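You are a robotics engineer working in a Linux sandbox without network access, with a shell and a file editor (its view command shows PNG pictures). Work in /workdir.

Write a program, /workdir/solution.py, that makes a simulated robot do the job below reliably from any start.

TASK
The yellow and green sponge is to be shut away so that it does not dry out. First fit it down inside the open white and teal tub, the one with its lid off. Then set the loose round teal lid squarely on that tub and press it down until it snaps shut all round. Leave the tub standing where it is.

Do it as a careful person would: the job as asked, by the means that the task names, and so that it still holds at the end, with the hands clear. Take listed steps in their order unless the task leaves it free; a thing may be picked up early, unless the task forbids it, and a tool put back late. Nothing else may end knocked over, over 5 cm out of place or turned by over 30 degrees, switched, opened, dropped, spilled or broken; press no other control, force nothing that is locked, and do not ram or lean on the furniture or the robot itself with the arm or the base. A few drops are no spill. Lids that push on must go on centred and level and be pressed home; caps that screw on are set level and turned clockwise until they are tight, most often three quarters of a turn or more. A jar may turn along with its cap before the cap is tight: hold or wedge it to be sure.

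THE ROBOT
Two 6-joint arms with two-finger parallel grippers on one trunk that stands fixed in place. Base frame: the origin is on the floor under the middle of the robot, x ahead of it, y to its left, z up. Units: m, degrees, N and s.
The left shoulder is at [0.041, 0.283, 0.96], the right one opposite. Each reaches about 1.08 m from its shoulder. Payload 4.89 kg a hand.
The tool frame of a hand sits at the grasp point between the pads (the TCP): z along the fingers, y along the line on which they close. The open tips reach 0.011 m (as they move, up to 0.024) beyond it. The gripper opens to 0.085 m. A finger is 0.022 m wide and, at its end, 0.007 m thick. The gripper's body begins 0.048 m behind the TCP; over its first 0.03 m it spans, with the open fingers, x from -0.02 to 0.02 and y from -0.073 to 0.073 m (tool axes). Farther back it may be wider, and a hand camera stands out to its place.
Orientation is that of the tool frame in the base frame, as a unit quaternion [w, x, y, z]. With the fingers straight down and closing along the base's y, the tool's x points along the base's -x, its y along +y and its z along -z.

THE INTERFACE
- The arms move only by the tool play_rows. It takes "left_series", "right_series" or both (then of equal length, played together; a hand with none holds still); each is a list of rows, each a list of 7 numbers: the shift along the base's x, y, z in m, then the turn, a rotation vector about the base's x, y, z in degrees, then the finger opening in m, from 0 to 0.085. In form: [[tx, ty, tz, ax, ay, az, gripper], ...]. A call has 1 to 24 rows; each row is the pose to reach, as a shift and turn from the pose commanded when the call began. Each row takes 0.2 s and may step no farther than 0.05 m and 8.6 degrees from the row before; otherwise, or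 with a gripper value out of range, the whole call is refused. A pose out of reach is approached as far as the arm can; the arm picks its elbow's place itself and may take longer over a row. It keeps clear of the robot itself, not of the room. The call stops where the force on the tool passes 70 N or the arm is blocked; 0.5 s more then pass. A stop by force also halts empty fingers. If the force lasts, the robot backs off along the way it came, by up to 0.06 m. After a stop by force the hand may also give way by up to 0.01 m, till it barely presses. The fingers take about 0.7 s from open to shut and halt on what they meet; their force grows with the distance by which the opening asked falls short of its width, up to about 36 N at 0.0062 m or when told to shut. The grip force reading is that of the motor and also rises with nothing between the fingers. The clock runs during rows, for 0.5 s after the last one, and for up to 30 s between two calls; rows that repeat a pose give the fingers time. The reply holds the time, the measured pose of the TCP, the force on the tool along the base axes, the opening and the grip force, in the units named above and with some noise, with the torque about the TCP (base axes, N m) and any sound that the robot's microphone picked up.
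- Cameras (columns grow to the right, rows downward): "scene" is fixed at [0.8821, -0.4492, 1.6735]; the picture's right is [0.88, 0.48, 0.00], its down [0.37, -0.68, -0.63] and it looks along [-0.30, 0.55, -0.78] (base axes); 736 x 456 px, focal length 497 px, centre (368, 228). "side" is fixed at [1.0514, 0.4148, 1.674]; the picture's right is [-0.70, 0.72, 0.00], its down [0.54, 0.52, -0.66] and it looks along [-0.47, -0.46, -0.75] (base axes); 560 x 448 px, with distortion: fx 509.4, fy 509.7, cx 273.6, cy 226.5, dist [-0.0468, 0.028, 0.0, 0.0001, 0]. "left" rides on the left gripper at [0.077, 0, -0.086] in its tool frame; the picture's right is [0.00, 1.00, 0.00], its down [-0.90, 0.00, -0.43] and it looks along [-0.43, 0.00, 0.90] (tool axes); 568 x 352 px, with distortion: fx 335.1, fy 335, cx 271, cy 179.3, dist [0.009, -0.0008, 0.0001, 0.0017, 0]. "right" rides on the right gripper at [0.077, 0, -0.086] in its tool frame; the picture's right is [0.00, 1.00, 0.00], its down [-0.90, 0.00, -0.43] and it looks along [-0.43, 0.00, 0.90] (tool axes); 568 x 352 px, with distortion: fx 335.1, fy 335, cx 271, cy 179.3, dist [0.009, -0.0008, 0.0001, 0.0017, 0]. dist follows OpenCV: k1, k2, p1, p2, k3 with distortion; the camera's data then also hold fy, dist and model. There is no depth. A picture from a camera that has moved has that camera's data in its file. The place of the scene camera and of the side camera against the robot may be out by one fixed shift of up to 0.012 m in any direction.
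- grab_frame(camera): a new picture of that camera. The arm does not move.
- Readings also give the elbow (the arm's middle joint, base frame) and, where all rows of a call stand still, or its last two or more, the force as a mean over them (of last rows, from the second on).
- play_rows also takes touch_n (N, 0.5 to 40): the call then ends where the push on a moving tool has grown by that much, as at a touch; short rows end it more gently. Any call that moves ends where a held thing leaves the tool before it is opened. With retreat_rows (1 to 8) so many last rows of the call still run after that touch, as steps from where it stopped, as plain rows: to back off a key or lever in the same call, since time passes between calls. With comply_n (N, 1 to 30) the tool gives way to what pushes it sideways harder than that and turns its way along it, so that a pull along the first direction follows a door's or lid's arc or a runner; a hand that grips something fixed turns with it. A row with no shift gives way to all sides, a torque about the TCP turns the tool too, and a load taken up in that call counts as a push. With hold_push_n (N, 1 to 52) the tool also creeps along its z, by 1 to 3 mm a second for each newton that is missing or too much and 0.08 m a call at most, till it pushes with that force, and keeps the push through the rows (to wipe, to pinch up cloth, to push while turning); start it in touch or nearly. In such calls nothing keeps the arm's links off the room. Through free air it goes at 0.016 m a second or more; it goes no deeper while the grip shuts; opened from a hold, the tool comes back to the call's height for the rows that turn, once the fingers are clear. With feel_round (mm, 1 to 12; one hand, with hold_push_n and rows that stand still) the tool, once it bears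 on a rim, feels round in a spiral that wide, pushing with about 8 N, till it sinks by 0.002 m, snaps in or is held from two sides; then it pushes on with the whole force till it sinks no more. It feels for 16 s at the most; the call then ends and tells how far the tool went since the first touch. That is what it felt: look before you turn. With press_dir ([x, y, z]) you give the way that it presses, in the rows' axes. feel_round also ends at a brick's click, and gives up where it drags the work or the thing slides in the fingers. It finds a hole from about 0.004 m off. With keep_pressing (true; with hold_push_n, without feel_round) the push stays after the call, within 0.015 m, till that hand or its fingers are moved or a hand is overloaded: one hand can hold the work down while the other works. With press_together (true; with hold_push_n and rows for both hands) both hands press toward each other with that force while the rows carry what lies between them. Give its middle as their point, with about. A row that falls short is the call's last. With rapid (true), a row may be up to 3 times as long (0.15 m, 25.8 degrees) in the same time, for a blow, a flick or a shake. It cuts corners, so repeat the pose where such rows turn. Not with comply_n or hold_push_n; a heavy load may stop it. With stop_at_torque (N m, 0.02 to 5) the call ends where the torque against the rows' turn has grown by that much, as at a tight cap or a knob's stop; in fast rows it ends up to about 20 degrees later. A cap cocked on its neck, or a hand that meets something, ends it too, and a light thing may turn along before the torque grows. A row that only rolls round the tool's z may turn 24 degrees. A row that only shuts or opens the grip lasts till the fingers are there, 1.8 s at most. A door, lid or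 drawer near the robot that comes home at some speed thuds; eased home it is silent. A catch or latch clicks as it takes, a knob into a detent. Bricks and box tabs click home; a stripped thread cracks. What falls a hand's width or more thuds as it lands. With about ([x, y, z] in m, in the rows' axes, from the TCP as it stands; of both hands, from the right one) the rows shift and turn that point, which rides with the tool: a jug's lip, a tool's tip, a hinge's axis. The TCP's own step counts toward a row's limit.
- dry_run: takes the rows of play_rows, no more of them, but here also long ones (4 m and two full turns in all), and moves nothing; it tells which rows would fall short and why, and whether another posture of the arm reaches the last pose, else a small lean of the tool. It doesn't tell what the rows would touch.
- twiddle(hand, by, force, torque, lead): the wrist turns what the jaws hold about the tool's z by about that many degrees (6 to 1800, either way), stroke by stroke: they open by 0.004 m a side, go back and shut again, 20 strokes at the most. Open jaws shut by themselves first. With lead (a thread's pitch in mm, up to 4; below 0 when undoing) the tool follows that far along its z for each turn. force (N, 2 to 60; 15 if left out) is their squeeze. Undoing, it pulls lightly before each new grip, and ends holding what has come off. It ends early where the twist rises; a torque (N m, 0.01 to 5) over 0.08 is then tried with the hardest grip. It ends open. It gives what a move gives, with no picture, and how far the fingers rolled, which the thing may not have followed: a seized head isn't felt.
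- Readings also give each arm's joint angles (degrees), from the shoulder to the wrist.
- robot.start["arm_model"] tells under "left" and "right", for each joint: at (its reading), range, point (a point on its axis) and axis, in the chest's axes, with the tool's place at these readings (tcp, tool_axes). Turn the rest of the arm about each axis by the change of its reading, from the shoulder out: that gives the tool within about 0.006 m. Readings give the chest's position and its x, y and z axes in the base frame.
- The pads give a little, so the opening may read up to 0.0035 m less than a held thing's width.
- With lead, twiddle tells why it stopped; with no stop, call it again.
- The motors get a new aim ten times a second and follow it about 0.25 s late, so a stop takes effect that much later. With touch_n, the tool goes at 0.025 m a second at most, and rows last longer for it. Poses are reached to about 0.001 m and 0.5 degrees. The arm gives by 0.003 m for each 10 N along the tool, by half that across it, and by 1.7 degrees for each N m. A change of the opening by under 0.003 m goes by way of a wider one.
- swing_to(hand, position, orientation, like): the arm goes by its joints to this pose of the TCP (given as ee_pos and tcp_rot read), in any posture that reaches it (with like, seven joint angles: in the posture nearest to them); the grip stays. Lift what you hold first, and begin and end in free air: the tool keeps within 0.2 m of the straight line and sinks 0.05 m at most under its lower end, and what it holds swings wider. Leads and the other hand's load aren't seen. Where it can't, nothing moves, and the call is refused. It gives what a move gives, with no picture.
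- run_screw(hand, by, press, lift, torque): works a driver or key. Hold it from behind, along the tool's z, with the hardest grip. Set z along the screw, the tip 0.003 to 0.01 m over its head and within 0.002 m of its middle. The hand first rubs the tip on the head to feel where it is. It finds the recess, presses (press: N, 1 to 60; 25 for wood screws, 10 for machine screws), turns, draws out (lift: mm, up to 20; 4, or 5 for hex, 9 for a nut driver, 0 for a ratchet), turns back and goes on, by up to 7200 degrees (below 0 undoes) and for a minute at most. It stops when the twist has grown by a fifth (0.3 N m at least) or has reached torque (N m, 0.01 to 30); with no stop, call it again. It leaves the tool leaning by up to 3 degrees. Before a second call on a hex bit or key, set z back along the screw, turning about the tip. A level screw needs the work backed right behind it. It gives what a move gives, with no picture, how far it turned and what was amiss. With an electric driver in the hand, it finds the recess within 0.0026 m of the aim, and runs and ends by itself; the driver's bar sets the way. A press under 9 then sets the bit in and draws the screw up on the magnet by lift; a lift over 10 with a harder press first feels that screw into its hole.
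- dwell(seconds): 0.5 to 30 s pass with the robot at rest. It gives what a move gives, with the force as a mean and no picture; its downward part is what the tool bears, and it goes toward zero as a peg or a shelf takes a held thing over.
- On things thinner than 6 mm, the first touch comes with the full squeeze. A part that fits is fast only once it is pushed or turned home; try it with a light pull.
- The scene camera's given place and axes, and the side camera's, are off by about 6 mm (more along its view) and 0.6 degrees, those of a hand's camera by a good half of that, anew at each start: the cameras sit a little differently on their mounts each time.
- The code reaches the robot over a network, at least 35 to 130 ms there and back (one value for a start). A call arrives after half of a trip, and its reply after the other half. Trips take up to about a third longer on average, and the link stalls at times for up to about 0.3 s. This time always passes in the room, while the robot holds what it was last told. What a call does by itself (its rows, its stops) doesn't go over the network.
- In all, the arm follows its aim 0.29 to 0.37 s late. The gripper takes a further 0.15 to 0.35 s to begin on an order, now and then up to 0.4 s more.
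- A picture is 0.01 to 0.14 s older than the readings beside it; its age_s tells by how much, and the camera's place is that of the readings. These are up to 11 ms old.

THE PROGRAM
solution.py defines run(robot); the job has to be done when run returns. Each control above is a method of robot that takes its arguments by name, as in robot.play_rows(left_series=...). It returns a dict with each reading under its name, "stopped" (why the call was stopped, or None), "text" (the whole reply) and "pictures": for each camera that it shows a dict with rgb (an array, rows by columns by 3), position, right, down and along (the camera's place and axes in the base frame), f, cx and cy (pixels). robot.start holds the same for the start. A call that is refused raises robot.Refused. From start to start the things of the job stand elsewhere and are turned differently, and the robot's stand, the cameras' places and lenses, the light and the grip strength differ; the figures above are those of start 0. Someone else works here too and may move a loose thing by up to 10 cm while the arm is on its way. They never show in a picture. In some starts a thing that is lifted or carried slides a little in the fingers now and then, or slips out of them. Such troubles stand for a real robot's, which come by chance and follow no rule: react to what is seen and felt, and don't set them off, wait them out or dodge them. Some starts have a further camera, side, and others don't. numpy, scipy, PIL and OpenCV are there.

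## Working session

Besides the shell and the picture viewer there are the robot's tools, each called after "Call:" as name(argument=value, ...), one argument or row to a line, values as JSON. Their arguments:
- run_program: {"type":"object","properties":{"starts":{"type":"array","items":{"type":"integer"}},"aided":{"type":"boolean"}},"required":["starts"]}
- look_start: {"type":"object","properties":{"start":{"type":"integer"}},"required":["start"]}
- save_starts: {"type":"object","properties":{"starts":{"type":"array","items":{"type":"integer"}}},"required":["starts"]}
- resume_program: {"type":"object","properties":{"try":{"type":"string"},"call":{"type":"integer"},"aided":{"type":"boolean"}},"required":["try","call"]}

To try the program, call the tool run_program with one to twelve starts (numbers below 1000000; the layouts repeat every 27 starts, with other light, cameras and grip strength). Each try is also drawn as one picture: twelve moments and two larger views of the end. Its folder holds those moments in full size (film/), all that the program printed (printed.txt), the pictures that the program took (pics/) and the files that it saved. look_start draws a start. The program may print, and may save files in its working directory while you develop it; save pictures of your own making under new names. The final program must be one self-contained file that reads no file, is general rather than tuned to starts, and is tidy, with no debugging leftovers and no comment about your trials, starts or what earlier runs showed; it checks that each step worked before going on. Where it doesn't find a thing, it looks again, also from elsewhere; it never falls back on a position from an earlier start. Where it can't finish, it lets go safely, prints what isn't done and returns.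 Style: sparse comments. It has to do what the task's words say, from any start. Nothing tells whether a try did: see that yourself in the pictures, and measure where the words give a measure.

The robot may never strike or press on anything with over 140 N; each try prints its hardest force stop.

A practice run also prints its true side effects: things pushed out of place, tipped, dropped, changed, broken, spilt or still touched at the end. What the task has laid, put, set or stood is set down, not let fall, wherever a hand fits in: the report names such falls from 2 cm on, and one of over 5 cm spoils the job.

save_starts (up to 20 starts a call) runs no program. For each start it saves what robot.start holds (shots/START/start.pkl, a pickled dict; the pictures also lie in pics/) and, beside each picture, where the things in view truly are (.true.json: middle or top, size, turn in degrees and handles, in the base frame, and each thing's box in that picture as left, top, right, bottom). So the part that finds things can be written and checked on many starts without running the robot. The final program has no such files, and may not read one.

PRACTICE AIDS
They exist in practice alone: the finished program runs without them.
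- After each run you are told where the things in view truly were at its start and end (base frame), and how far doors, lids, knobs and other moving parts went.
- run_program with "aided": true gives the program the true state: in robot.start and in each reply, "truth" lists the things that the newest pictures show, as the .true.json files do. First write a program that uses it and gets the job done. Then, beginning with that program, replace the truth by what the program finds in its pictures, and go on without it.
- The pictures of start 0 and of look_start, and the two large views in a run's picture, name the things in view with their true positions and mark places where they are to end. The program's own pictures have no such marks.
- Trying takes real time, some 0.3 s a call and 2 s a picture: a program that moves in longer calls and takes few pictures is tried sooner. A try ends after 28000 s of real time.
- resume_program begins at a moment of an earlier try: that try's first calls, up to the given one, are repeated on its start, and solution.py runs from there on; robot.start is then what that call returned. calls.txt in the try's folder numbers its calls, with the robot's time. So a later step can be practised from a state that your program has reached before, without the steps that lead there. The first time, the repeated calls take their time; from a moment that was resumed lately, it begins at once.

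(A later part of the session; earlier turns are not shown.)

```bash
cd /workdir && ls -la . src dev runs && cat src/0_head.py src/1_see.py
```

```text
.:
total 44
drwxr-xr-x  8 agent agent 4096 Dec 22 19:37 .
drwxr-xr-x 22 root  root  4096 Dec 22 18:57 ..
drwxr-xr-x  2 agent agent 4096 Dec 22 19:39 dev
drwxr-xr-x  2 agent agent 4096 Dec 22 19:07 pics
drwxr-xr-x  7 agent agent 4096 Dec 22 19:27 runs
drwxr-xr-x 42 agent agent 4096 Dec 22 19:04 shots
-rw-r--r--  1 agent agent 8995 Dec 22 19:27 solution.py
drwxr-xr-x  2 agent agent 4096 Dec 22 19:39 src
drwxr-xr-x  3 agent agent 4096 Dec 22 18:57 start0

dev:
total 68
drwxr-xr-x 2 agent agent 4096 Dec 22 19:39 .
drwxr-xr-x 8 agent agent 4096 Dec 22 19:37 ..
-rw-r--r-- 1 agent agent 5605 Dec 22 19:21 base.py
-rw-r--r-- 1 agent agent 1547 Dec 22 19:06 e1.py
-rw-r--r-- 1 agent agent 1317 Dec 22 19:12 e2.py
-rw-r--r-- 1 agent agent 3000 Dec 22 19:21 e3.py
-rw-r--r-- 1 agent agent 1517 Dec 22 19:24 e4.py
-rw-r--r-- 1 agent agent 1699 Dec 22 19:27 e5.py
-rw-r--r-- 1 agent agent  675 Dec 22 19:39 lib.py
-rw-r--r-- 1 agent agent  665 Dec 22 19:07 mont.py
-rw-r--r-- 1 agent agent 1691 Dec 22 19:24 s0.py
-rw-r--r-- 1 agent agent 1453 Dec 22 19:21 t1.py
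-rw-r--r-- 1 agent agent 1153 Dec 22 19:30 t2.py
-rw-r--r-- 1 agent agent 3418 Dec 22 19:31 t3.py
-rw-r--r-- 1 agent agent 1612 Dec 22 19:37 t4.py
-rw-r--r-- 1 agent agent 1706 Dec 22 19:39 t5.py

runs:
total 28
drwxr-xr-x 7 agent agent 4096 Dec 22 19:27 .
drwxr-xr-x 8 agent agent 4096 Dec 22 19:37 ..
drwxr-xr-x 4 agent agent 4096 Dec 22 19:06 003_start0
drwxr-xr-x 4 agent agent 4096 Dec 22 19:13 004_start0
drwxr-xr-x 4 agent agent 4096 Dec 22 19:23 005_start0
drwxr-xr-x 4 agent agent 4096 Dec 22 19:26 006_start0
drwxr-xr-x 4 agent agent 4096 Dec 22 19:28 007_start0

src:
total 48
drwxr-xr-x 2 agent agent  4096 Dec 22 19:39 .
drwxr-xr-x 8 agent agent  4096 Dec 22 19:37 ..
-rw-r--r-- 1 agent agent  2281 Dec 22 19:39 0_head.py
-rw-r--r-- 1 agent agent 14594 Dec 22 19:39 1_see.py
-rw-r--r-- 1 agent agent  7400 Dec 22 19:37 2_arm.py
-rw-r--r-- 1 agent agent  7135 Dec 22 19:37 3_plan.py
-rw-r--r-- 1 agent agent   611 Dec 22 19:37 dev_log.py
"""Stand the sponge on end in the tub, then lay the lid on the tub and snap it shut.

The lid is wider than the gripper, so it is slid over the worktop's edge and pinched there.
"""
import itertools

import cv2
import numpy as np
from scipy.ndimage import map_coordinates
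from scipy.optimize import least_squares, minimize
from scipy.spatial.transform import Rotation

# Sizes of the things and of the gripper, in metres.
TUB_R, TUB_H = 0.052, 0.125
LID_R, LID_H = 0.056, 0.0096
SPONGE = np.array([0.094, 0.064, 0.031])
RIM_INNER, RIM_OUTER = 0.0505, 0.052
LID_TOP_R, LID_FOOT_R, LABEL_R, LABEL_Z = 0.055, 0.056, 0.039, 0.003
OPEN, PAD_HALF = 0.085, 0.011

HANDS = ('left', 'right')
UP = np.array([0.0, 0.0, 1.0])
DOWN = np.diag([-1.0, 1.0, -1.0])


class Trouble(Exception):
    """A step did not work out."""


# ---------------------------------------------------------------- geometry

def turn(axis, deg):
    return cv2.Rodrigues(np.asarray(axis, float) * np.radians(deg))[0]


def heading(deg):
    return np.array([np.cos(np.radians(deg)), np.sin(np.radians(deg)), 0.0])


def bearing(v):
    return float(np.degrees(np.arctan2(v[1], v[0])))


def wrap(deg):
    return (deg + 180.0) % 360.0 - 180.0


def flat(v):
    return np.array([v[0], v[1], 0.0])


def norm(v):
    return float(np.linalg.norm(v))


def rotvec(R):
    return Rotation.from_matrix(R).as_rotvec(degrees=True)


def leaning(toward, tilt, roll=0.0):
    """Fingers down, tipped toward a bearing; with no roll the camera is on the lower side."""
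    return turn(UP, toward) @ turn([0, 1, 0], -tilt) @ turn(UP, roll) @ DOWN


def level(toward, side=1):
    """Fingers level and closing vertically; the camera is on the left for side 1."""
    z, x = heading(toward), side * heading(toward + 90)
    return np.c_[x, np.cross(z, x), z]


def tip_reach(opening):
    """How far the fingertips stand out beyond the TCP."""
    return float(np.interp(opening, [0, 0.02, 0.04, 0.055, 0.07, OPEN],
                           [0.0238, 0.0235, 0.0221, 0.0199, 0.0163, 0.011]))


def tcp_for_tips(point, R, opening):
    """The TCP that puts the lowest edge of the fingertips at a point."""
    low = -np.sign(R[2, 0]) * PAD_HALF if abs(R[2, 0]) > 0.02 else 0.0
    return point - R @ [low, 0, tip_reach(opening)]


# ---------------------------------------------------------------- seeing

CAMERA_AT = np.array([0.077, 0.0, -0.086])
CAMERA_ALONG = np.array([-0.43, 0.0, 0.903])
CELL = 0.003
GRID_X, GRID_Y = np.meshgrid(np.arange(0.45, 1.25, CELL), np.arange(-0.75, 0.7, CELL), indexing='ij')


class View:
    """One picture with its camera and colour maps."""

    def __init__(self, picture):
        self.position = np.array(picture['position'], float)
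        self.axes = np.array([picture[k] for k in ('right', 'down', 'along')], float)
        self.focal = np.array([picture['f'], picture.get('fy', picture['f'])])
        self.centre = np.array([picture['cx'], picture['cy']])
        self.dist = np.array(picture.get('dist', np.zeros(5)), float)
        rgb = np.asarray(picture['rgb'], np.float32)
        usable = (rgb.max(2) < 245) & (rgb.min(2) > 35) & (rgb.min(2) > 0.6 * rgb.max(2))
        if usable.any():
            rgb = rgb / np.median(rgb[usable] / rgb[usable][:, 1:2], axis=0)
        r, g, b = cv2.GaussianBlur(rgb, (0, 0), 0.7).transpose(2, 0, 1)
        self.grey = np.log(rgb.mean(2) + 10)
        self.red = np.log(rgb[..., 0] + 20)
        self.teal = np.clip((np.minimum(g, b) - r - 1.2 * np.abs(g - b)) / (g + 12), 0, 1)
        self.green = (g - np.maximum(r, b)) / (g + 12)
        self.yellow = (np.minimum(r, g) - b - np.abs(r - g)) / (g + 12)
        self.clear = np.ones(g.shape, np.float32)

    def project(self, points):
        q = (np.asarray(points) - self.position) @ self.axes.T
        depth = np.maximum(q[..., 2], 1e-3)
        x, y = np.clip(q[..., 0] / depth, -2, 2), np.clip(q[..., 1] / depth, -2, 2)
        k1, k2, p1, p2, k3 = self.dist
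        r2 = x * x + y * y
        k = 1 + r2 * (k1 + r2 * (k2 + r2 * k3))
        xy = np.stack([x * k + 2 * p1 * x * y + p2 * (r2 + 2 * x * x),
                       y * k + 2 * p2 * x * y + p1 * (r2 + 2 * y * y)], -1)
        return np.where(q[..., 2:] > 1e-3, xy * self.focal + self.centre, -1e4)

    def sample(self, image, uv):
        return map_coordinates(image, np.moveaxis(uv, -1, 0)[::-1], order=1)

    def from_above(self, images, z):
        """The images and the valid area, laid onto the level z of the worktop grid."""
        uv = self.project(np.stack([GRID_X, GRID_Y, np.full_like(GRID_X, z)], -1)).astype(np.float32)
        laid = [cv2.remap(im, uv, None, cv2.INTER_LINEAR) for im in [*images, self.clear]]
        valid = cv2.erode((laid[-1] > 0.99).astype(np.float32), np.ones((5, 5)))
        return [im * valid for im in laid[:-1]] + [valid]

    def hide_fingers(self, p, R, opening):
        h, tip = opening / 2, tip_reach(opening) + 0.001
        for s in (1, -1):
            corners = [(x, s * y, z) for x in (-0.013, 0.014) for y, z in
                       ((h - 0.001, tip), (h + 0.012, tip), (h - 0.001, -0.05), (h + 0.018, -0.02), (h + 0.06, -0.05))]
            self.hide(p + np.array(corners) @ R.T)

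    def hide(self, points):
        cv2.fillConvexPoly(self.clear, cv2.convexHull(self.project(points).astype(np.int32)), 0)


def camera_offset(view, p, R):
    """The hand camera's true place less its given one (tool axes), from the edges of the open fingers."""
    h, tip, root = OPEN / 2, tip_reach(OPEN), -0.0265
    edges = []
    for s in (1, -1):
        # Each edge: its two ends, and the side on which the picture is brighter.
        edges += [((0.011, s * (h + 0.0013), tip - 0.004), (0.011, s * (h + 0.0013), root + 0.003), (0, s, 0)),
                  ((0.011, s * (h + 0.0065), tip - 0.012), (0.011, s * (h + 0.0065), root + 0.003), (0, -s, 0)),
                  ((0.008, s * h, tip), (-0.008, s * h, tip), (0, 0, 1)),
                  ((-0.011, s * h, tip - 0.004), (-0.011, s * h, tip - 0.022), (0, -s, 0)),
                  ((0.011, s * (h + 0.0023), root), (0.011, s * (h + 0.0055), root), (0, 0, 1))]
    a, b, bright = np.repeat(np.array(edges), 10, axis=0).transpose(1, 0, 2) @ R.T
    points = p + a + (b - a) * np.tile(np.linspace(0, 1, 10), len(edges))[:, None]
    uv = view.project(points)
    normal = (view.project(points + 0.01 * (b - a)) - uv)[:, ::-1] * [1, -1]
    normal *= np.sign(((view.project(points + 0.001 * bright) - uv) * normal).sum(1))[:, None]
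    normal /= np.linalg.norm(normal, axis=1)[:, None]
    best = np.zeros(3)
    for count, step, blur in ((9, 0.0015, 2.0), (3, 0.0006, 2.0), (3, 0.0003, 0.8), (3, 0.0001, 0.8)):
        smooth = cv2.GaussianBlur(view.grey, (0, 0), blur)
        tries = best + step * np.array(list(itertools.product(range(-count, count + 1), repeat=3)))
        uv = view.project(points - (tries @ R.T)[:, None])
        slope = (view.sample(smooth, uv + 0.5 * normal) - view.sample(smooth, uv - 0.5 * normal)) * blur
        score = np.tanh(slope / 0.2).mean(1)
        best = tries[score.argmax()]
    return best, float(score.max())


def ring(inner, outer):
    n = int(outer / CELL) + 1
    x, y = np.mgrid[-n:n + 1, -n:n + 1] * CELL
    r = np.hypot(x, y)
    weight = np.clip(np.minimum(r - inner, outer - r) / CELL + 0.5, 0, 1)
    return (weight / weight.sum()).astype(np.float32), np.arctan2(y, x).astype(np.float32)


def agree(scores):
    """The sum of the views' score maps, allowing for their cameras being a little off."""
    return sum(cv2.GaussianBlur(cv2.dilate(s, np.ones((5, 5))), (0, 0), 1.5) + 0.2 * s for s in scores)


def peaks(score, z, count=3):
    score, found = score.copy(), []
    for _ in range(count):
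        i = np.unravel_index(score.argmax(), score.shape)
        found.append((float(score[i]), np.array([GRID_X[i], GRID_Y[i], z])))
        score[np.hypot(GRID_X - GRID_X[i], GRID_Y - GRID_Y[i]) < 0.05] = -np.inf
    return found


def spot_lid(views, z):
    """Likely places, with scores, of a teal ring of the lid's size at the level z."""
    scores = []
    for view in views:
        teal = view.from_above([np.minimum(view.teal / 0.25, 1)], z)[0]
        scores.append(cv2.filter2D(teal, -1, ring(0.04, 0.055)[0]) - cv2.filter2D(teal, -1, ring(0.063, 0.075)[0]))
    return peaks(agree(scores), z)


def spot_tub(views, z):
    """Likely places, with scores, of a colourless round rim of the tub's size at the level z."""
    weight, angle = ring(TUB_R - 0.0035, TUB_R + 0.0015)
    scores = []
    for view in views:
        grey, teal, valid = view.from_above([view.grey, np.minimum(view.teal / 0.25, 1)], z)
        inner = cv2.erode(valid, np.ones((3, 3)))
        gx, gy = cv2.Sobel(grey, -1, 0, 1) / 8 * inner, cv2.Sobel(grey, -1, 1, 0) / 8 * inner
        power = gx * gx + gy * gy + 0.03 ** 2
        scores.append(cv2.filter2D((gx * gx - gy * gy) / power, -1, weight * np.cos(2 * angle))
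                      + cv2.filter2D(2 * gx * gy / power, -1, weight * np.sin(2 * angle))
                      - cv2.filter2D(teal, -1, ring(0, TUB_R)[0]))
    return peaks(agree(scores), z)


def spot_sponge(views, z):
    """Likely places, with scores, of a green and yellow patch of the sponge's size."""
    scores = []
    for view in views:
        mask = view.from_above([sponge_colours(view).max(0)], z)[0]
        scores.append(cv2.filter2D(mask, -1, ring(0, 0.035)[0]) - cv2.filter2D(mask, -1, ring(0.08, 0.1)[0]))
    return peaks(agree(scores), z)


def spot_edge(views, z, behind):
    """The worktop's front edge, as a point near the thing behind it and the direction into the worktop."""
    back, aside = np.meshgrid(np.arange(0.0, 0.4, 0.002), np.arange(-0.5, 0.3, 0.01), indexing='ij')
    best = (-1.0, None, None)
    for angle in np.arange(-20, 20.1, 0.5):
        points = np.r_[behind[:2], z] - back[..., None] * heading(angle) + aside[..., None] * heading(angle + 90)
        total = 0
        for view in views:
            uv = view.project(points)
            grey, valid = view.sample(view.grey, uv), view.sample(view.clear, uv) > 0.99
            step = np.tanh((grey[2:] - grey[:-2]) / 0.12) * (valid[2:] & valid[:-2])
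            line = np.abs(step.mean(1)).astype(np.float32)[:, None]
            total = total + cv2.dilate(line, np.ones((9, 1))) + 0.5 * line
        if total.max() > best[0]:
            best = (total.max(), np.r_[behind[:2], z] - back[total.argmax() + 1, 0] * heading(angle), heading(angle))
    return best[1:]


def circle(centre, radius, R=np.eye(3), count=72):
    a = np.linspace(0, 2 * np.pi, count, endpoint=False)
    return centre + (np.c_[np.cos(a), np.sin(a), 0 * a] * np.reshape(radius, (-1, 1))) @ R.T


def fit_outlines(view, outlines, x0, spread, searches):
    """Fit closed outlines to picture edges. outlines(x) lists (points, image, sign of the outward step, least step).

    Returns the parameters and, for each outline, the share of it that lies on an edge.
    """
    x = np.array(x0, float)
    for search in searches:
        offsets = np.arange(-search - 1, search + 1.01, 0.5)
        marks, normals, strong = [], [], []
        for points, image, sign, least in outlines(x):
            uv = view.project(points)
            normal = (np.roll(uv, -1, 0) - np.roll(uv, 1, 0))[:, ::-1] * [1, -1]
            normal *= np.sign(((uv - uv.mean(0)) * normal).sum()) / (np.linalg.norm(normal, axis=1)[:, None] + 1e-9)
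            across = uv[:, None] + offsets[:, None] * normal[:, None]
            along = normal[:, None, ::-1] * [1, -1]
            profile = sum(view.sample(image, across + k * along) for k in (-1.2, 0, 1.2)) / 3
            seen = view.sample(view.clear, across) > 0.99
            step = (profile[:, 4:] - profile[:, :-4]) * (seen[:, 4:] & seen[:, :-4])
            step = np.maximum(step * sign, 0) if sign else np.abs(step)
            at = offsets[2:-2]
            top = (step * (1 - 0.5 * (at / search) ** 2)).argmax(1)
            near = step ** 2 * (np.abs(at - at[top][:, None]) <= 1.01) + 1e-12
            marks.append(uv + normal * ((near * at).sum(1) / near.sum(1))[:, None])
            normals.append(normal)
            strong.append(step[np.arange(len(top)), top] > least)
        marks, normals, strong = np.vstack(marks), np.vstack(normals), np.concatenate(strong)

        def misses(x):
            uv = view.project(np.vstack([o[0] for o in outlines(x)]))
            return np.r_[((uv - marks) * normals).sum(1) * strong, (x - x0) / spread]

        x = least_squares(misses, x, x_scale=spread, loss='cauchy', f_scale=max(search / 6, 0.5), max_nfev=15).x
    hits = strong & (np.abs(misses(x)[:len(strong)]) < 1.3)
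    return x, hits.reshape(len(outlines(x)), -1).mean(1)


def facing(view, centre, count=72):
    """For each point of a level circle, whether it is on the camera's side."""
    return circle(0, 1.0, count=count) @ flat(view.position - centre) > 0


def fit_rim(view, guess, z_spread=0.004):
    """The middle of the tub's rim, and the share of the rim that was seen."""
    toward = circle(0, 1.0) @ flat(view.position - guess)
    radius = np.where(toward > TUB_R, RIM_INNER, RIM_OUTER)
    fits = [fit_outlines(view, lambda x: [(circle(x, radius), view.grey, 0, 0.04)], guess + [dx, dy, 0],
                         np.array([0.05, 0.05, z_spread]), (10, 5, 2.5, 2.5))
            for dx, dy in ((0, 0), (0.007, 0), (-0.007, 0), (0, 0.007), (0, -0.007))]
    x, share = max(fits, key=lambda f: f[1][0])
    return x, float(share[0])


def fit_lid(view, guess, z_spread=0.004, tilt_spread=1.0):
    """The lid's middle and its normal, and the shares of its outline and of its label's that were seen."""
    near = circle(0, 1.0) @ flat(view.position - guess) > LID_R

    def outlines(x):
        R = turn([x[3], x[4], 0], 1)
        outer = circle(x[:3], np.where(near, LID_FOOT_R, LID_TOP_R), R) + np.where(near, -1, 1)[:, None] * R[:, 2] * LID_H / 2
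        return [(outer, view.teal, -1, 0.04), (circle(x[:3] + R[:, 2] * LABEL_Z, LABEL_R, R), view.red, -1, 0.12)]

    x, shares = fit_outlines(view, outlines, np.r_[guess, 0, 0],
                             np.array([0.05, 0.05, z_spread, tilt_spread, tilt_spread]), (18, 12, 6, 3, 2.5))
    return x[:3], turn([x[3], x[4], 0], 1)[:, 2], shares


def sponge_colours(view):
    green = np.clip((view.green - 0.1) / 0.08, 0, 1)
    return np.array([green, np.clip((view.yellow - 0.24) / 0.08, 0, 1) * (1 - green)])


def sponge_layers():
    """Corner points of the green and of the yellow layer."""
    x, y, z = SPONGE / 2
    outline = [(sx * (x - a), sy * (y - b)) for sx in (1, -1) for sy in (1, -1) for a, b in ((0, 0.006), (0.006, 0))]
    return [np.array([(*o, h) for o in outline for h in heights]) for heights in ((z - 0.007, z), (-z, z - 0.007))]


def fit_sponge(view, guess, table):
    """The resting sponge's middle and axes, and how well its shape explains the colours."""
    corner = view.project(guess)
    half = int(0.1 * view.focal[0] / norm(guess - view.position))
    scale = min(1.0, 70 / half)
    crop = np.array([[scale, 0, scale * (half - corner[0])], [0, scale, scale * (half - corner[1])]])
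    size = (int(2 * half * scale),) * 2
    green, yellow, clear = [cv2.warpAffine(im, crop, size) for im in (*sponge_colours(view), view.clear)]
    green, yellow, layers = green * clear, yellow * clear, sponge_layers()

    def placed(x, rest):
        frame = turn(UP, 1000 * x[2]) @ rest
        return np.array([x[0], x[1], table + np.abs(frame[2]) @ SPONGE / 2]), frame

    def mismatch(x, rest):
        centre, frame = placed(x, rest)
        drawn = np.zeros((2, *size), np.uint8)
        front = int((view.position - centre) @ frame[:, 2] < layers[0][0, 2])
        for i in (0, 1):
            uv = view.project(centre + layers[i] @ frame.T) * scale + crop[:, 2]
            cv2.fillConvexPoly(drawn[i], cv2.convexHull((uv * 16).astype(np.int32)), 255, cv2.LINE_AA, 4)
        drawn = drawn.astype(np.float32) / 255 * clear
        drawn[1 - front] *= 1 - drawn[front]
        common = (drawn[0] * green + drawn[1] * yellow).sum()
        return 1 - common / (drawn.sum() + green.sum() + yellow.sum() - common + 1e-6)

    fits = []
    for rest, span in ((np.eye(3), 180), (turn([1, 0, 0], 180), 180), (turn([1, 0, 0], 90), 360), (turn([0, 1, 0], 90), 360)):
        x = min((np.r_[guess[:2], yaw / 1000] for yaw in range(0, span, 15)), key=lambda x: mismatch(x, rest))
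        for step in (0.012, 0.004):
            fit = minimize(mismatch, x, args=(rest,), method='Nelder-Mead', options=dict(
                initial_simplex=x + step * np.r_[np.zeros((1, 3)), np.eye(3)], xatol=2e-4, fatol=1e-3))
            x = fit.x
        fits.append((1 - fit.fun, *placed(x, rest)))
        if fits[-1][0] > 0.85:
            break
    match, centre, frame = max(fits, key=lambda f: f[0])
    return centre, frame, float(match)
```

```bash
cd /workdir && cat src/2_arm.py src/3_plan.py src/dev_log.py dev/lib.py
```

```text
# ---------------------------------------------------------------- arms

class Arm:
    """Kinematics of one arm and a coarse body of balls."""

    def __init__(self, start, hand):
        model = start['arm_model'][hand]
        origin, axes = np.array(start['chest position']), np.array(start['chest axes'])
        self.used = [i for i, a in enumerate(model['axis']) if norm(a) > 0.5]
        self.at = np.array(model['at'])[self.used]
        self.range = np.array(model['range'])[self.used]
        self.points = np.array(model['point'])[self.used] @ axes + origin
        self.axes = np.array(model['axis'])[self.used] @ axes
        self.axes /= np.linalg.norm(self.axes, axis=1)[:, None]
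        self.tcp = np.array(model['tcp']) @ axes + origin
        self.tool = Rotation.from_matrix(axes.T @ np.array(model['tool_axes']).T).as_matrix()
        self.base = self.points[0]
        self.side = np.sign(self.base[1])

    def forward(self, q):
        R, t, points, axes = np.eye(3), np.zeros(3), [], []
        for axis, point, angle in zip(self.axes, self.points, q - self.at):
            points.append(R @ point + t)
            axes.append(R @ axis)
            S = turn(axis, angle)
            t, R = t + R @ (point - S @ point), R @ S
        return R @ self.tcp + t, R @ self.tool, np.array(points), np.array(axes)

    def solve(self, p, R, flipped=False):
        """Joint angles for a pose, well inside the limits, or None."""
        if norm(p - 0.24 * R[:, 2] - self.base) > 0.93:
            return None
        q = np.array([-self.side * bearing(p - self.base), 30, 80, 110, 90, 0.0])
        if flipped:
            q[3:5] = 30, -90
        R0 = self.forward(q)[1]
        x = R0.T @ R[:, 0]
        q[5] = bearing(x) * np.sign(R0[:, 2] @ self.forward(q)[3][5])
        for _ in range(30):
            p1, R1, points, axes = self.forward(q)
            error = np.r_[p - p1, 0.3 * cv2.Rodrigues(R @ R1.T)[0].ravel()]
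            if norm(error) < 2e-4:
                q[5] = wrap(q[5])
                inside = np.all((q > self.range[:, 0] + 4) & (q < self.range[:, 1] - 4))
                bent = q[2] > 14 and 25 < (-q[4] if flipped else q[4]) < 155
                return q if inside and bent else None
            J = np.r_[np.cross(axes, p1 - points).T, 0.3 * axes.T]
            step = np.degrees(np.linalg.solve(J.T @ J + 1e-4 * np.eye(6), J.T @ error))
            q = q + step * min(1.0, 25 / np.abs(step).max())
            q[2] = max(q[2], 5.0)
        return None

    def balls(self, q, opening=OPEN):
        """Rows of x, y, z, radius; the last two are the fingertips."""
        p, R, points, axes = self.forward(q)
        elbow, wrist1, wrist2 = points[2:5]
        wrist3 = p - 0.242 * R[:, 2]
        links = [(elbow + (wrist1 - elbow) * t, 0.055) for t in np.linspace(0, 1, 7)]
        links += [((wrist1 + wrist2) / 2, 0.05), (wrist2, 0.058), (wrist2 - 0.03 * axes[4], 0.05)]
        y = opening / 2
        hand = [(0, 0, -0.27, 0.045), (0, 0, -0.242, 0.052), (0, 0, -0.19, 0.045), (0, 0, -0.14, 0.042),
                (0, 0, -0.1, 0.04), (0.077, 0, -0.1, 0.027), (0, 0.05, -0.062, 0.023), (0, -0.05, -0.062, 0.023),
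                (0, y + 0.017, -0.032, 0.018), (0, -y - 0.017, -0.032, 0.018),
                (0, y + 0.003, tip_reach(opening) - 0.011, 0.011), (0, -y - 0.003, tip_reach(opening) - 0.011, 0.011)]
        links += [((wrist2 + wrist3) / 2, 0.045)] + [(p + R @ b[:3], b[3]) for b in hand]
        return np.array([[*c, r] for c, r in links])


class Body:
    """The robot's moves and readings."""

    def __init__(self, robot):
        self.robot, self.reply = robot, robot.start
        self.arm = {h: Arm(robot.start, h) for h in HANDS}
        self.opening = {h: OPEN for h in HANDS}

    def pose(self, hand):
        w, x, y, z = self.reply[hand + '_tcp_rot']
        return np.array(self.reply[hand + '_ee_pos']), Rotation.from_quat([x, y, z, w]).as_matrix()

    def joints(self, hand):
        return np.array(self.reply[hand + '_joint angles'])[self.arm[hand].used]

    def flipped(self, hand):
        return self.joints(hand)[4] < 0

    def width(self, hand):
        return self.reply[hand + '_gripper_width']

    def squeeze(self, hand):
        return self.reply[hand + '_grip_force']

    def push(self, hand):
        return np.array(self.reply[hand + '_contact_force'])

    def heard(self, sound):
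        return any(line.startswith('heard') and sound in line for line in self.reply['text'].splitlines())

    def play(self, hand, rows, **options):
        rows = [[float(v) for v in row] for row in rows]
        self.reply = self.robot.play_rows(**{hand + '_series': rows}, **options)
        LOG(self, hand, len(rows), options)  # DEV
        return not self.reply['stopped']

    def follow(self, hand, poses, settle=2, **options):
        """Pass through the poses, one a row. False if something stopped the move."""
        p0, R0 = self.pose(hand)
        poses = list(poses) + [poses[-1]] * settle
        for i in range(0, len(poses), 24):
            part = poses[i:i + 24]
            rows = [[*(p - p0), *rotvec(R @ R0.T), self.opening[hand]] for p, R in part]
            if not self.play(hand, rows, **options):
                return False
            p0, R0 = part[-1]
        return True

    def line(self, hand, p, R=None, step=0.025, **options):
        p0, R0 = self.pose(hand)
        spin = np.zeros(3) if R is None else rotvec(R @ R0.T)
        n = int(max(norm(p - p0) / step, norm(spin) / 6)) + 1
        poses = [(p0 + (p - p0) * t, turn(spin, t) @ R0) for t in np.arange(1, n + 1) / n]
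        return self.follow(hand, poses, **options)

    def shift(self, hand, by, **options):
        return self.line(hand, self.pose(hand)[0] + by, **options)

    def touch(self, hand, p, force=2.5, step=0.003):
        """Go toward p; True if something was met on the way."""
        return not self.line(hand, p, step=step, settle=1, touch_n=force)

    def grip(self, hand, opening, rows=1, settle=2):
        steps = np.linspace(self.opening[hand], opening, rows + 1)[1:]
        self.opening[hand] = opening
        self.play(hand, [[0] * 6 + [g] for g in list(steps) + [opening] * settle])

    def path(self, hand, q0, q1):
        """Joint angles row by row from q0 to q1, easing in and out."""
        arm = self.arm[hand]
        poses = [arm.forward(q0 + (q1 - q0) * t)[:2] for t in np.linspace(0, 1, 9)]
        pace = max(max(norm(b[0] - a[0]) / 0.04, norm(rotvec(b[1] @ a[1].T)) / 7.5)
                   for a, b in zip(poses, poses[1:]))
        n = int(pace * 8 * 1.25) + 2
        speed = np.minimum(1.0, (np.minimum(np.arange(n), np.arange(n)[::-1]) + 0.5) / max(0.2 * n, 0.5))
        return [q0 + (q1 - q0) * t for t in np.cumsum(speed) / speed.sum()]

    def sweep(self, hand, q, **options):
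        arm, q0 = self.arm[hand], self.joints(hand)
        return self.follow(hand, [arm.forward(k)[:2] for k in self.path(hand, q0, q)], **options)

    def swing(self, hand, q):
        arm = self.arm[hand]
        p, R = arm.forward(q)[:2]
        x, y, z, w = Rotation.from_matrix(R).as_quat()
        like = np.zeros(7)
        like[arm.used] = q
        self.reply = self.robot.swing_to(hand=hand, position=p.tolist(), like=like.tolist(),
                                         orientation=[float(v) for v in (w, x, y, z)])
        LOG(self, hand, 'swing', {})  # DEV


# ---------------------------------------------------------------- planning

class Planner:
    """Knows the worktop and the tub, and finds poses and ways that keep clear of them."""

    def __init__(self, body):
        self.body = body
        self.table = None
        self.edge_point, self.inward = None, None
        self.tub = None

    def depth(self, p):
        """How far behind the worktop's front edge p lies."""
        return (np.asarray(p)[..., :3] - self.edge_point) @ self.inward

    def clearance(self, hand, q, opening=OPEN, skip=0, with_tub=True):
        """The least gap to the worktop, the tub and the other arm; skip leaves out the last balls."""
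        balls = self.body.arm[hand].balls(q, opening)
        balls = balls[:len(balls) - skip]
        c, r = balls[:, :3], balls[:, 3]
        other = HANDS[1 - HANDS.index(hand)]
        theirs = self.body.arm[other].balls(self.body.joints(other), self.body.opening[other])
        gaps = [(np.linalg.norm(c[:, None] - theirs[:, :3], axis=2) - theirs[:, 3]).min(1) - 0.015]
        if self.table is not None:
            gaps.append(np.hypot(np.maximum(c[:, 2] - self.table, 0), np.maximum(-self.depth(c), 0)))
        if self.tub is not None and with_tub:
            out = np.linalg.norm(c[:, :2] - self.tub[:2], axis=1) - LID_R
            gaps.append(np.hypot(np.maximum(out, 0), np.maximum(c[:, 2] - self.tub[2] - LID_H, 0)))
        return float((np.min(gaps, axis=0) - r).min())

    def home(self, hand, flipped=False):
        arm = self.body.arm[hand]
        p = arm.base + [0.46, -0.08 * arm.side, 0.23]
        return arm.solve(p, level(0) if flipped else DOWN, flipped)

    def free_way(self, hand, q0, q1):
        ends = min(self.clearance(hand, q) for q in (q0, q1))
        return all(self.clearance(hand, q0 + (q1 - q0) * t) >= min(0.03, ends - 0.002)
                   for t in np.linspace(0, 1, 14))

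    def travel(self, hand, q):
        """Go to a posture through free air. False if the move was stopped."""
        body = self.body
        flipped = q[4] < 0
        if body.flipped(hand) != flipped:
            body.sweep(hand, self.home(hand, not flipped))
            body.swing(hand, self.home(hand, flipped))
        if not self.free_way(hand, body.joints(hand), q):
            via = self.home(hand, flipped)
            via[5] = (body.joints(hand)[5] + q[5]) / 2
            if not body.sweep(hand, via, settle=0):
                return False
        return body.sweep(hand, q)

    def park(self, hand):
        return self.travel(hand, self.home(hand, self.body.flipped(hand)))

    def viewpoints(self, hand, target, distance, away=None):
        """Postures from which the hand's camera sees the target, the best first."""
        arm, now = self.body.arm[hand], self.body.joints(hand)
        radial = bearing(target - arm.base)
        options = [(swing, tilt, roll) for swing in (0, -30, 30, -60, 60)
                   for tilt, roll in ((0, 0), (12, 0), (24, 0), (36, 0), (50, 180))]
        options += [(0, 0, 90), (0, 0, -90)]
        found = []
        for swing, tilt, roll in options:
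            R = leaning(radial + swing, tilt, roll)
            sight = R @ turn([0, 1, 0], 5) @ CAMERA_ALONG
            p = target - sight * distance - R @ CAMERA_AT
            q = arm.solve(p, R)
            if q is None or self.clearance(hand, q) < 0.025:
                continue
            cost = np.degrees(np.arccos(-sight[2])) + 0.15 * abs(swing) + 0.08 * abs(q[5] - now[5])
            if away is not None:
                cost += 30 * flat(sight) @ away
            found.append((cost, q, sight))
        found.sort(key=lambda f: f[0])
        chosen = []
        for _, q, sight in found:
            if all(sight @ other < 0.97 for _, other in chosen):
                chosen.append((q, sight))
        return [q for q, _ in chosen]

    def sponge_grasps(self, hand, centre, frame):
        """Grips on one end of the sponge, leaning along it. frame holds its axes, longest first."""
        arm = self.body.arm[hand]
        standing = abs(frame[2, 0]) > 0.7
        across = 2 if abs(frame[2, 2]) < 0.7 else 1
        opening = min(OPEN, SPONGE[across] + 0.03)
        held = 0.55 * SPONGE[across]
        height = np.abs(frame[2]) @ SPONGE
        along = flat(frame[:, 1] if standing else frame[:, 0])
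        for sign, tilt, roll in itertools.product((1, -1), range(0, 61, 10), (180, 0)):
            u = sign * along / norm(along)
            R = leaning(bearing(u), tilt, roll)
            if standing:
                tips = centre + UP * (height / 2 - 0.02)
            else:
                tips = centre - u * (SPONGE[0] / 2 - 0.008 - 0.018 * np.sin(np.radians(tilt)) - 0.008)
                tips[2] = self.table + max(height - 0.03, 0.004 + PAD_HALF * np.sin(np.radians(tilt)))
            p = tips - R[:, 2] * tip_reach(held)
            before = p - R[:, 2] * 0.045 + UP * 0.025
            qs = [arm.solve(k, R) for k in (p, before, p + UP * 0.06)]
            if any(q is None for q in qs):
                continue
            gap = min(self.clearance(hand, q, opening, skip=2) for q in qs)
            tips_to_tub = np.linalg.norm(arm.balls(qs[0], opening)[-2:, :2] - self.tub[:2], axis=1).min()
            if gap < 0.008 or tips_to_tub < TUB_R + 0.015:
                continue
            # Unknown things stand toward the back of the worktop, so low parts of the arm stay in front.
            balls = arm.balls(qs[0], opening)
            low = balls[balls[:, 2] - balls[:, 3] < self.table + 0.12]
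            behind = (self.depth(low) + low[:, 3]).max() - self.depth(centre)
            yield dict(hand=hand, p=p, R=R, before=before, q=qs[1], opening=opening, held=held,
                       centre=R.T @ (centre - p), axis=R.T @ (-UP if standing else u),
                       cost=600 * max(0.03 - gap, 0) + 300 * max(behind - 0.06, 0))

    def insertion(self, grasp):
        """The pose that holds the gripped sponge most nearly upright and deepest in the tub."""
        hand = grasp['hand']
        arm = self.body.arm[hand]
        radial = bearing(self.tub - arm.base)
        options = []
        for swing, tilt, roll in itertools.product((0, -18, 18), range(0, 46, 5), (0, 180)):
            R = leaning(radial + swing, tilt, roll)
            slant = np.degrees(np.arccos(np.clip(-(R @ grasp['axis'])[2], -1, 1)))
            if slant <= 35:
                options.append((0.6 * max(slant - 12, 0) + 0.4 * tilt + 0.03 * abs(swing), tilt, R))
        for cost, tilt, R in sorted(options, key=lambda o: o[0]):
            low_end = R @ (grasp['centre'] + grasp['axis'] * SPONGE[0] / 2)
            p = self.tub - flat(R @ (grasp['centre'] + grasp['axis'] * 0.015)) - UP * 0.02
            above = np.r_[p[:2], self.tub[2] + 0.03 - low_end[2]]
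            # At full stretch the arm gains height by drawing back.
            qs = [arm.solve(k, R) for k in (p, above)]
            if all(q is not None and self.clearance(hand, q, with_tub=False) > 0.01 for q in qs):
                return dict(p=p, R=R, above=above, q=qs[1], tilt=tilt, cost=cost)
        return None


def LOG(b, hand, n, options):
    r = b.reply
    extra = [l[:110] for l in r['text'].split('\n') if not l.startswith(('left', 'right', 'chest', 'time'))]
    tr = ' '.join('%s%s%s' % (t['name'][-6:], t['centre'], t.get('tilt') or '') for t in r.get('truth', []) if t['name'] in ('sponge', 'lid', 'stain powder tub'))
    print('  .', r['time_s'], hand[0], n, options or '', r[hand + '_ee_pos'], 'F', r[hand + '_contact_force'], 'w', r[hand + '_gripper_width'], r[hand + '_grip_force'], extra or '', tr)


def TRUE(r, name):
    for t in r.get('truth', []):
        if t['name'] == name:
            return t

import pickle, json, time, glob, os, sys
for f in ('0_head','1_see','2_arm','3_plan','dev_log'): exec(open(f'/workdir/src/{f}.py').read())
np.set_printoptions(precision=4,suppress=True,linewidth=170)
def load(path):
    c=json.load(open(path.replace('.png','.json'))); c['rgb']=cv2.imread(path)[...,::-1]; return c
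def tool_of(v):
    M=np.array([[0,1,0],[-0.9029,0,-0.4299],[-0.4299,0,0.9029]])
    R=v.axes.T@M
    return v.position-R@CAMERA_AT,R
def handview(path,off=None,w=OPEN):
    v=View(load(path)); p,R=tool_of(v)
    if off is None: off=camera_offset(v,p,R)[0]
    v.position=v.position+R@off; v.hide_fingers(p,R,w); v.off=off; v.bgr=cv2.imread(path)
    return v
```

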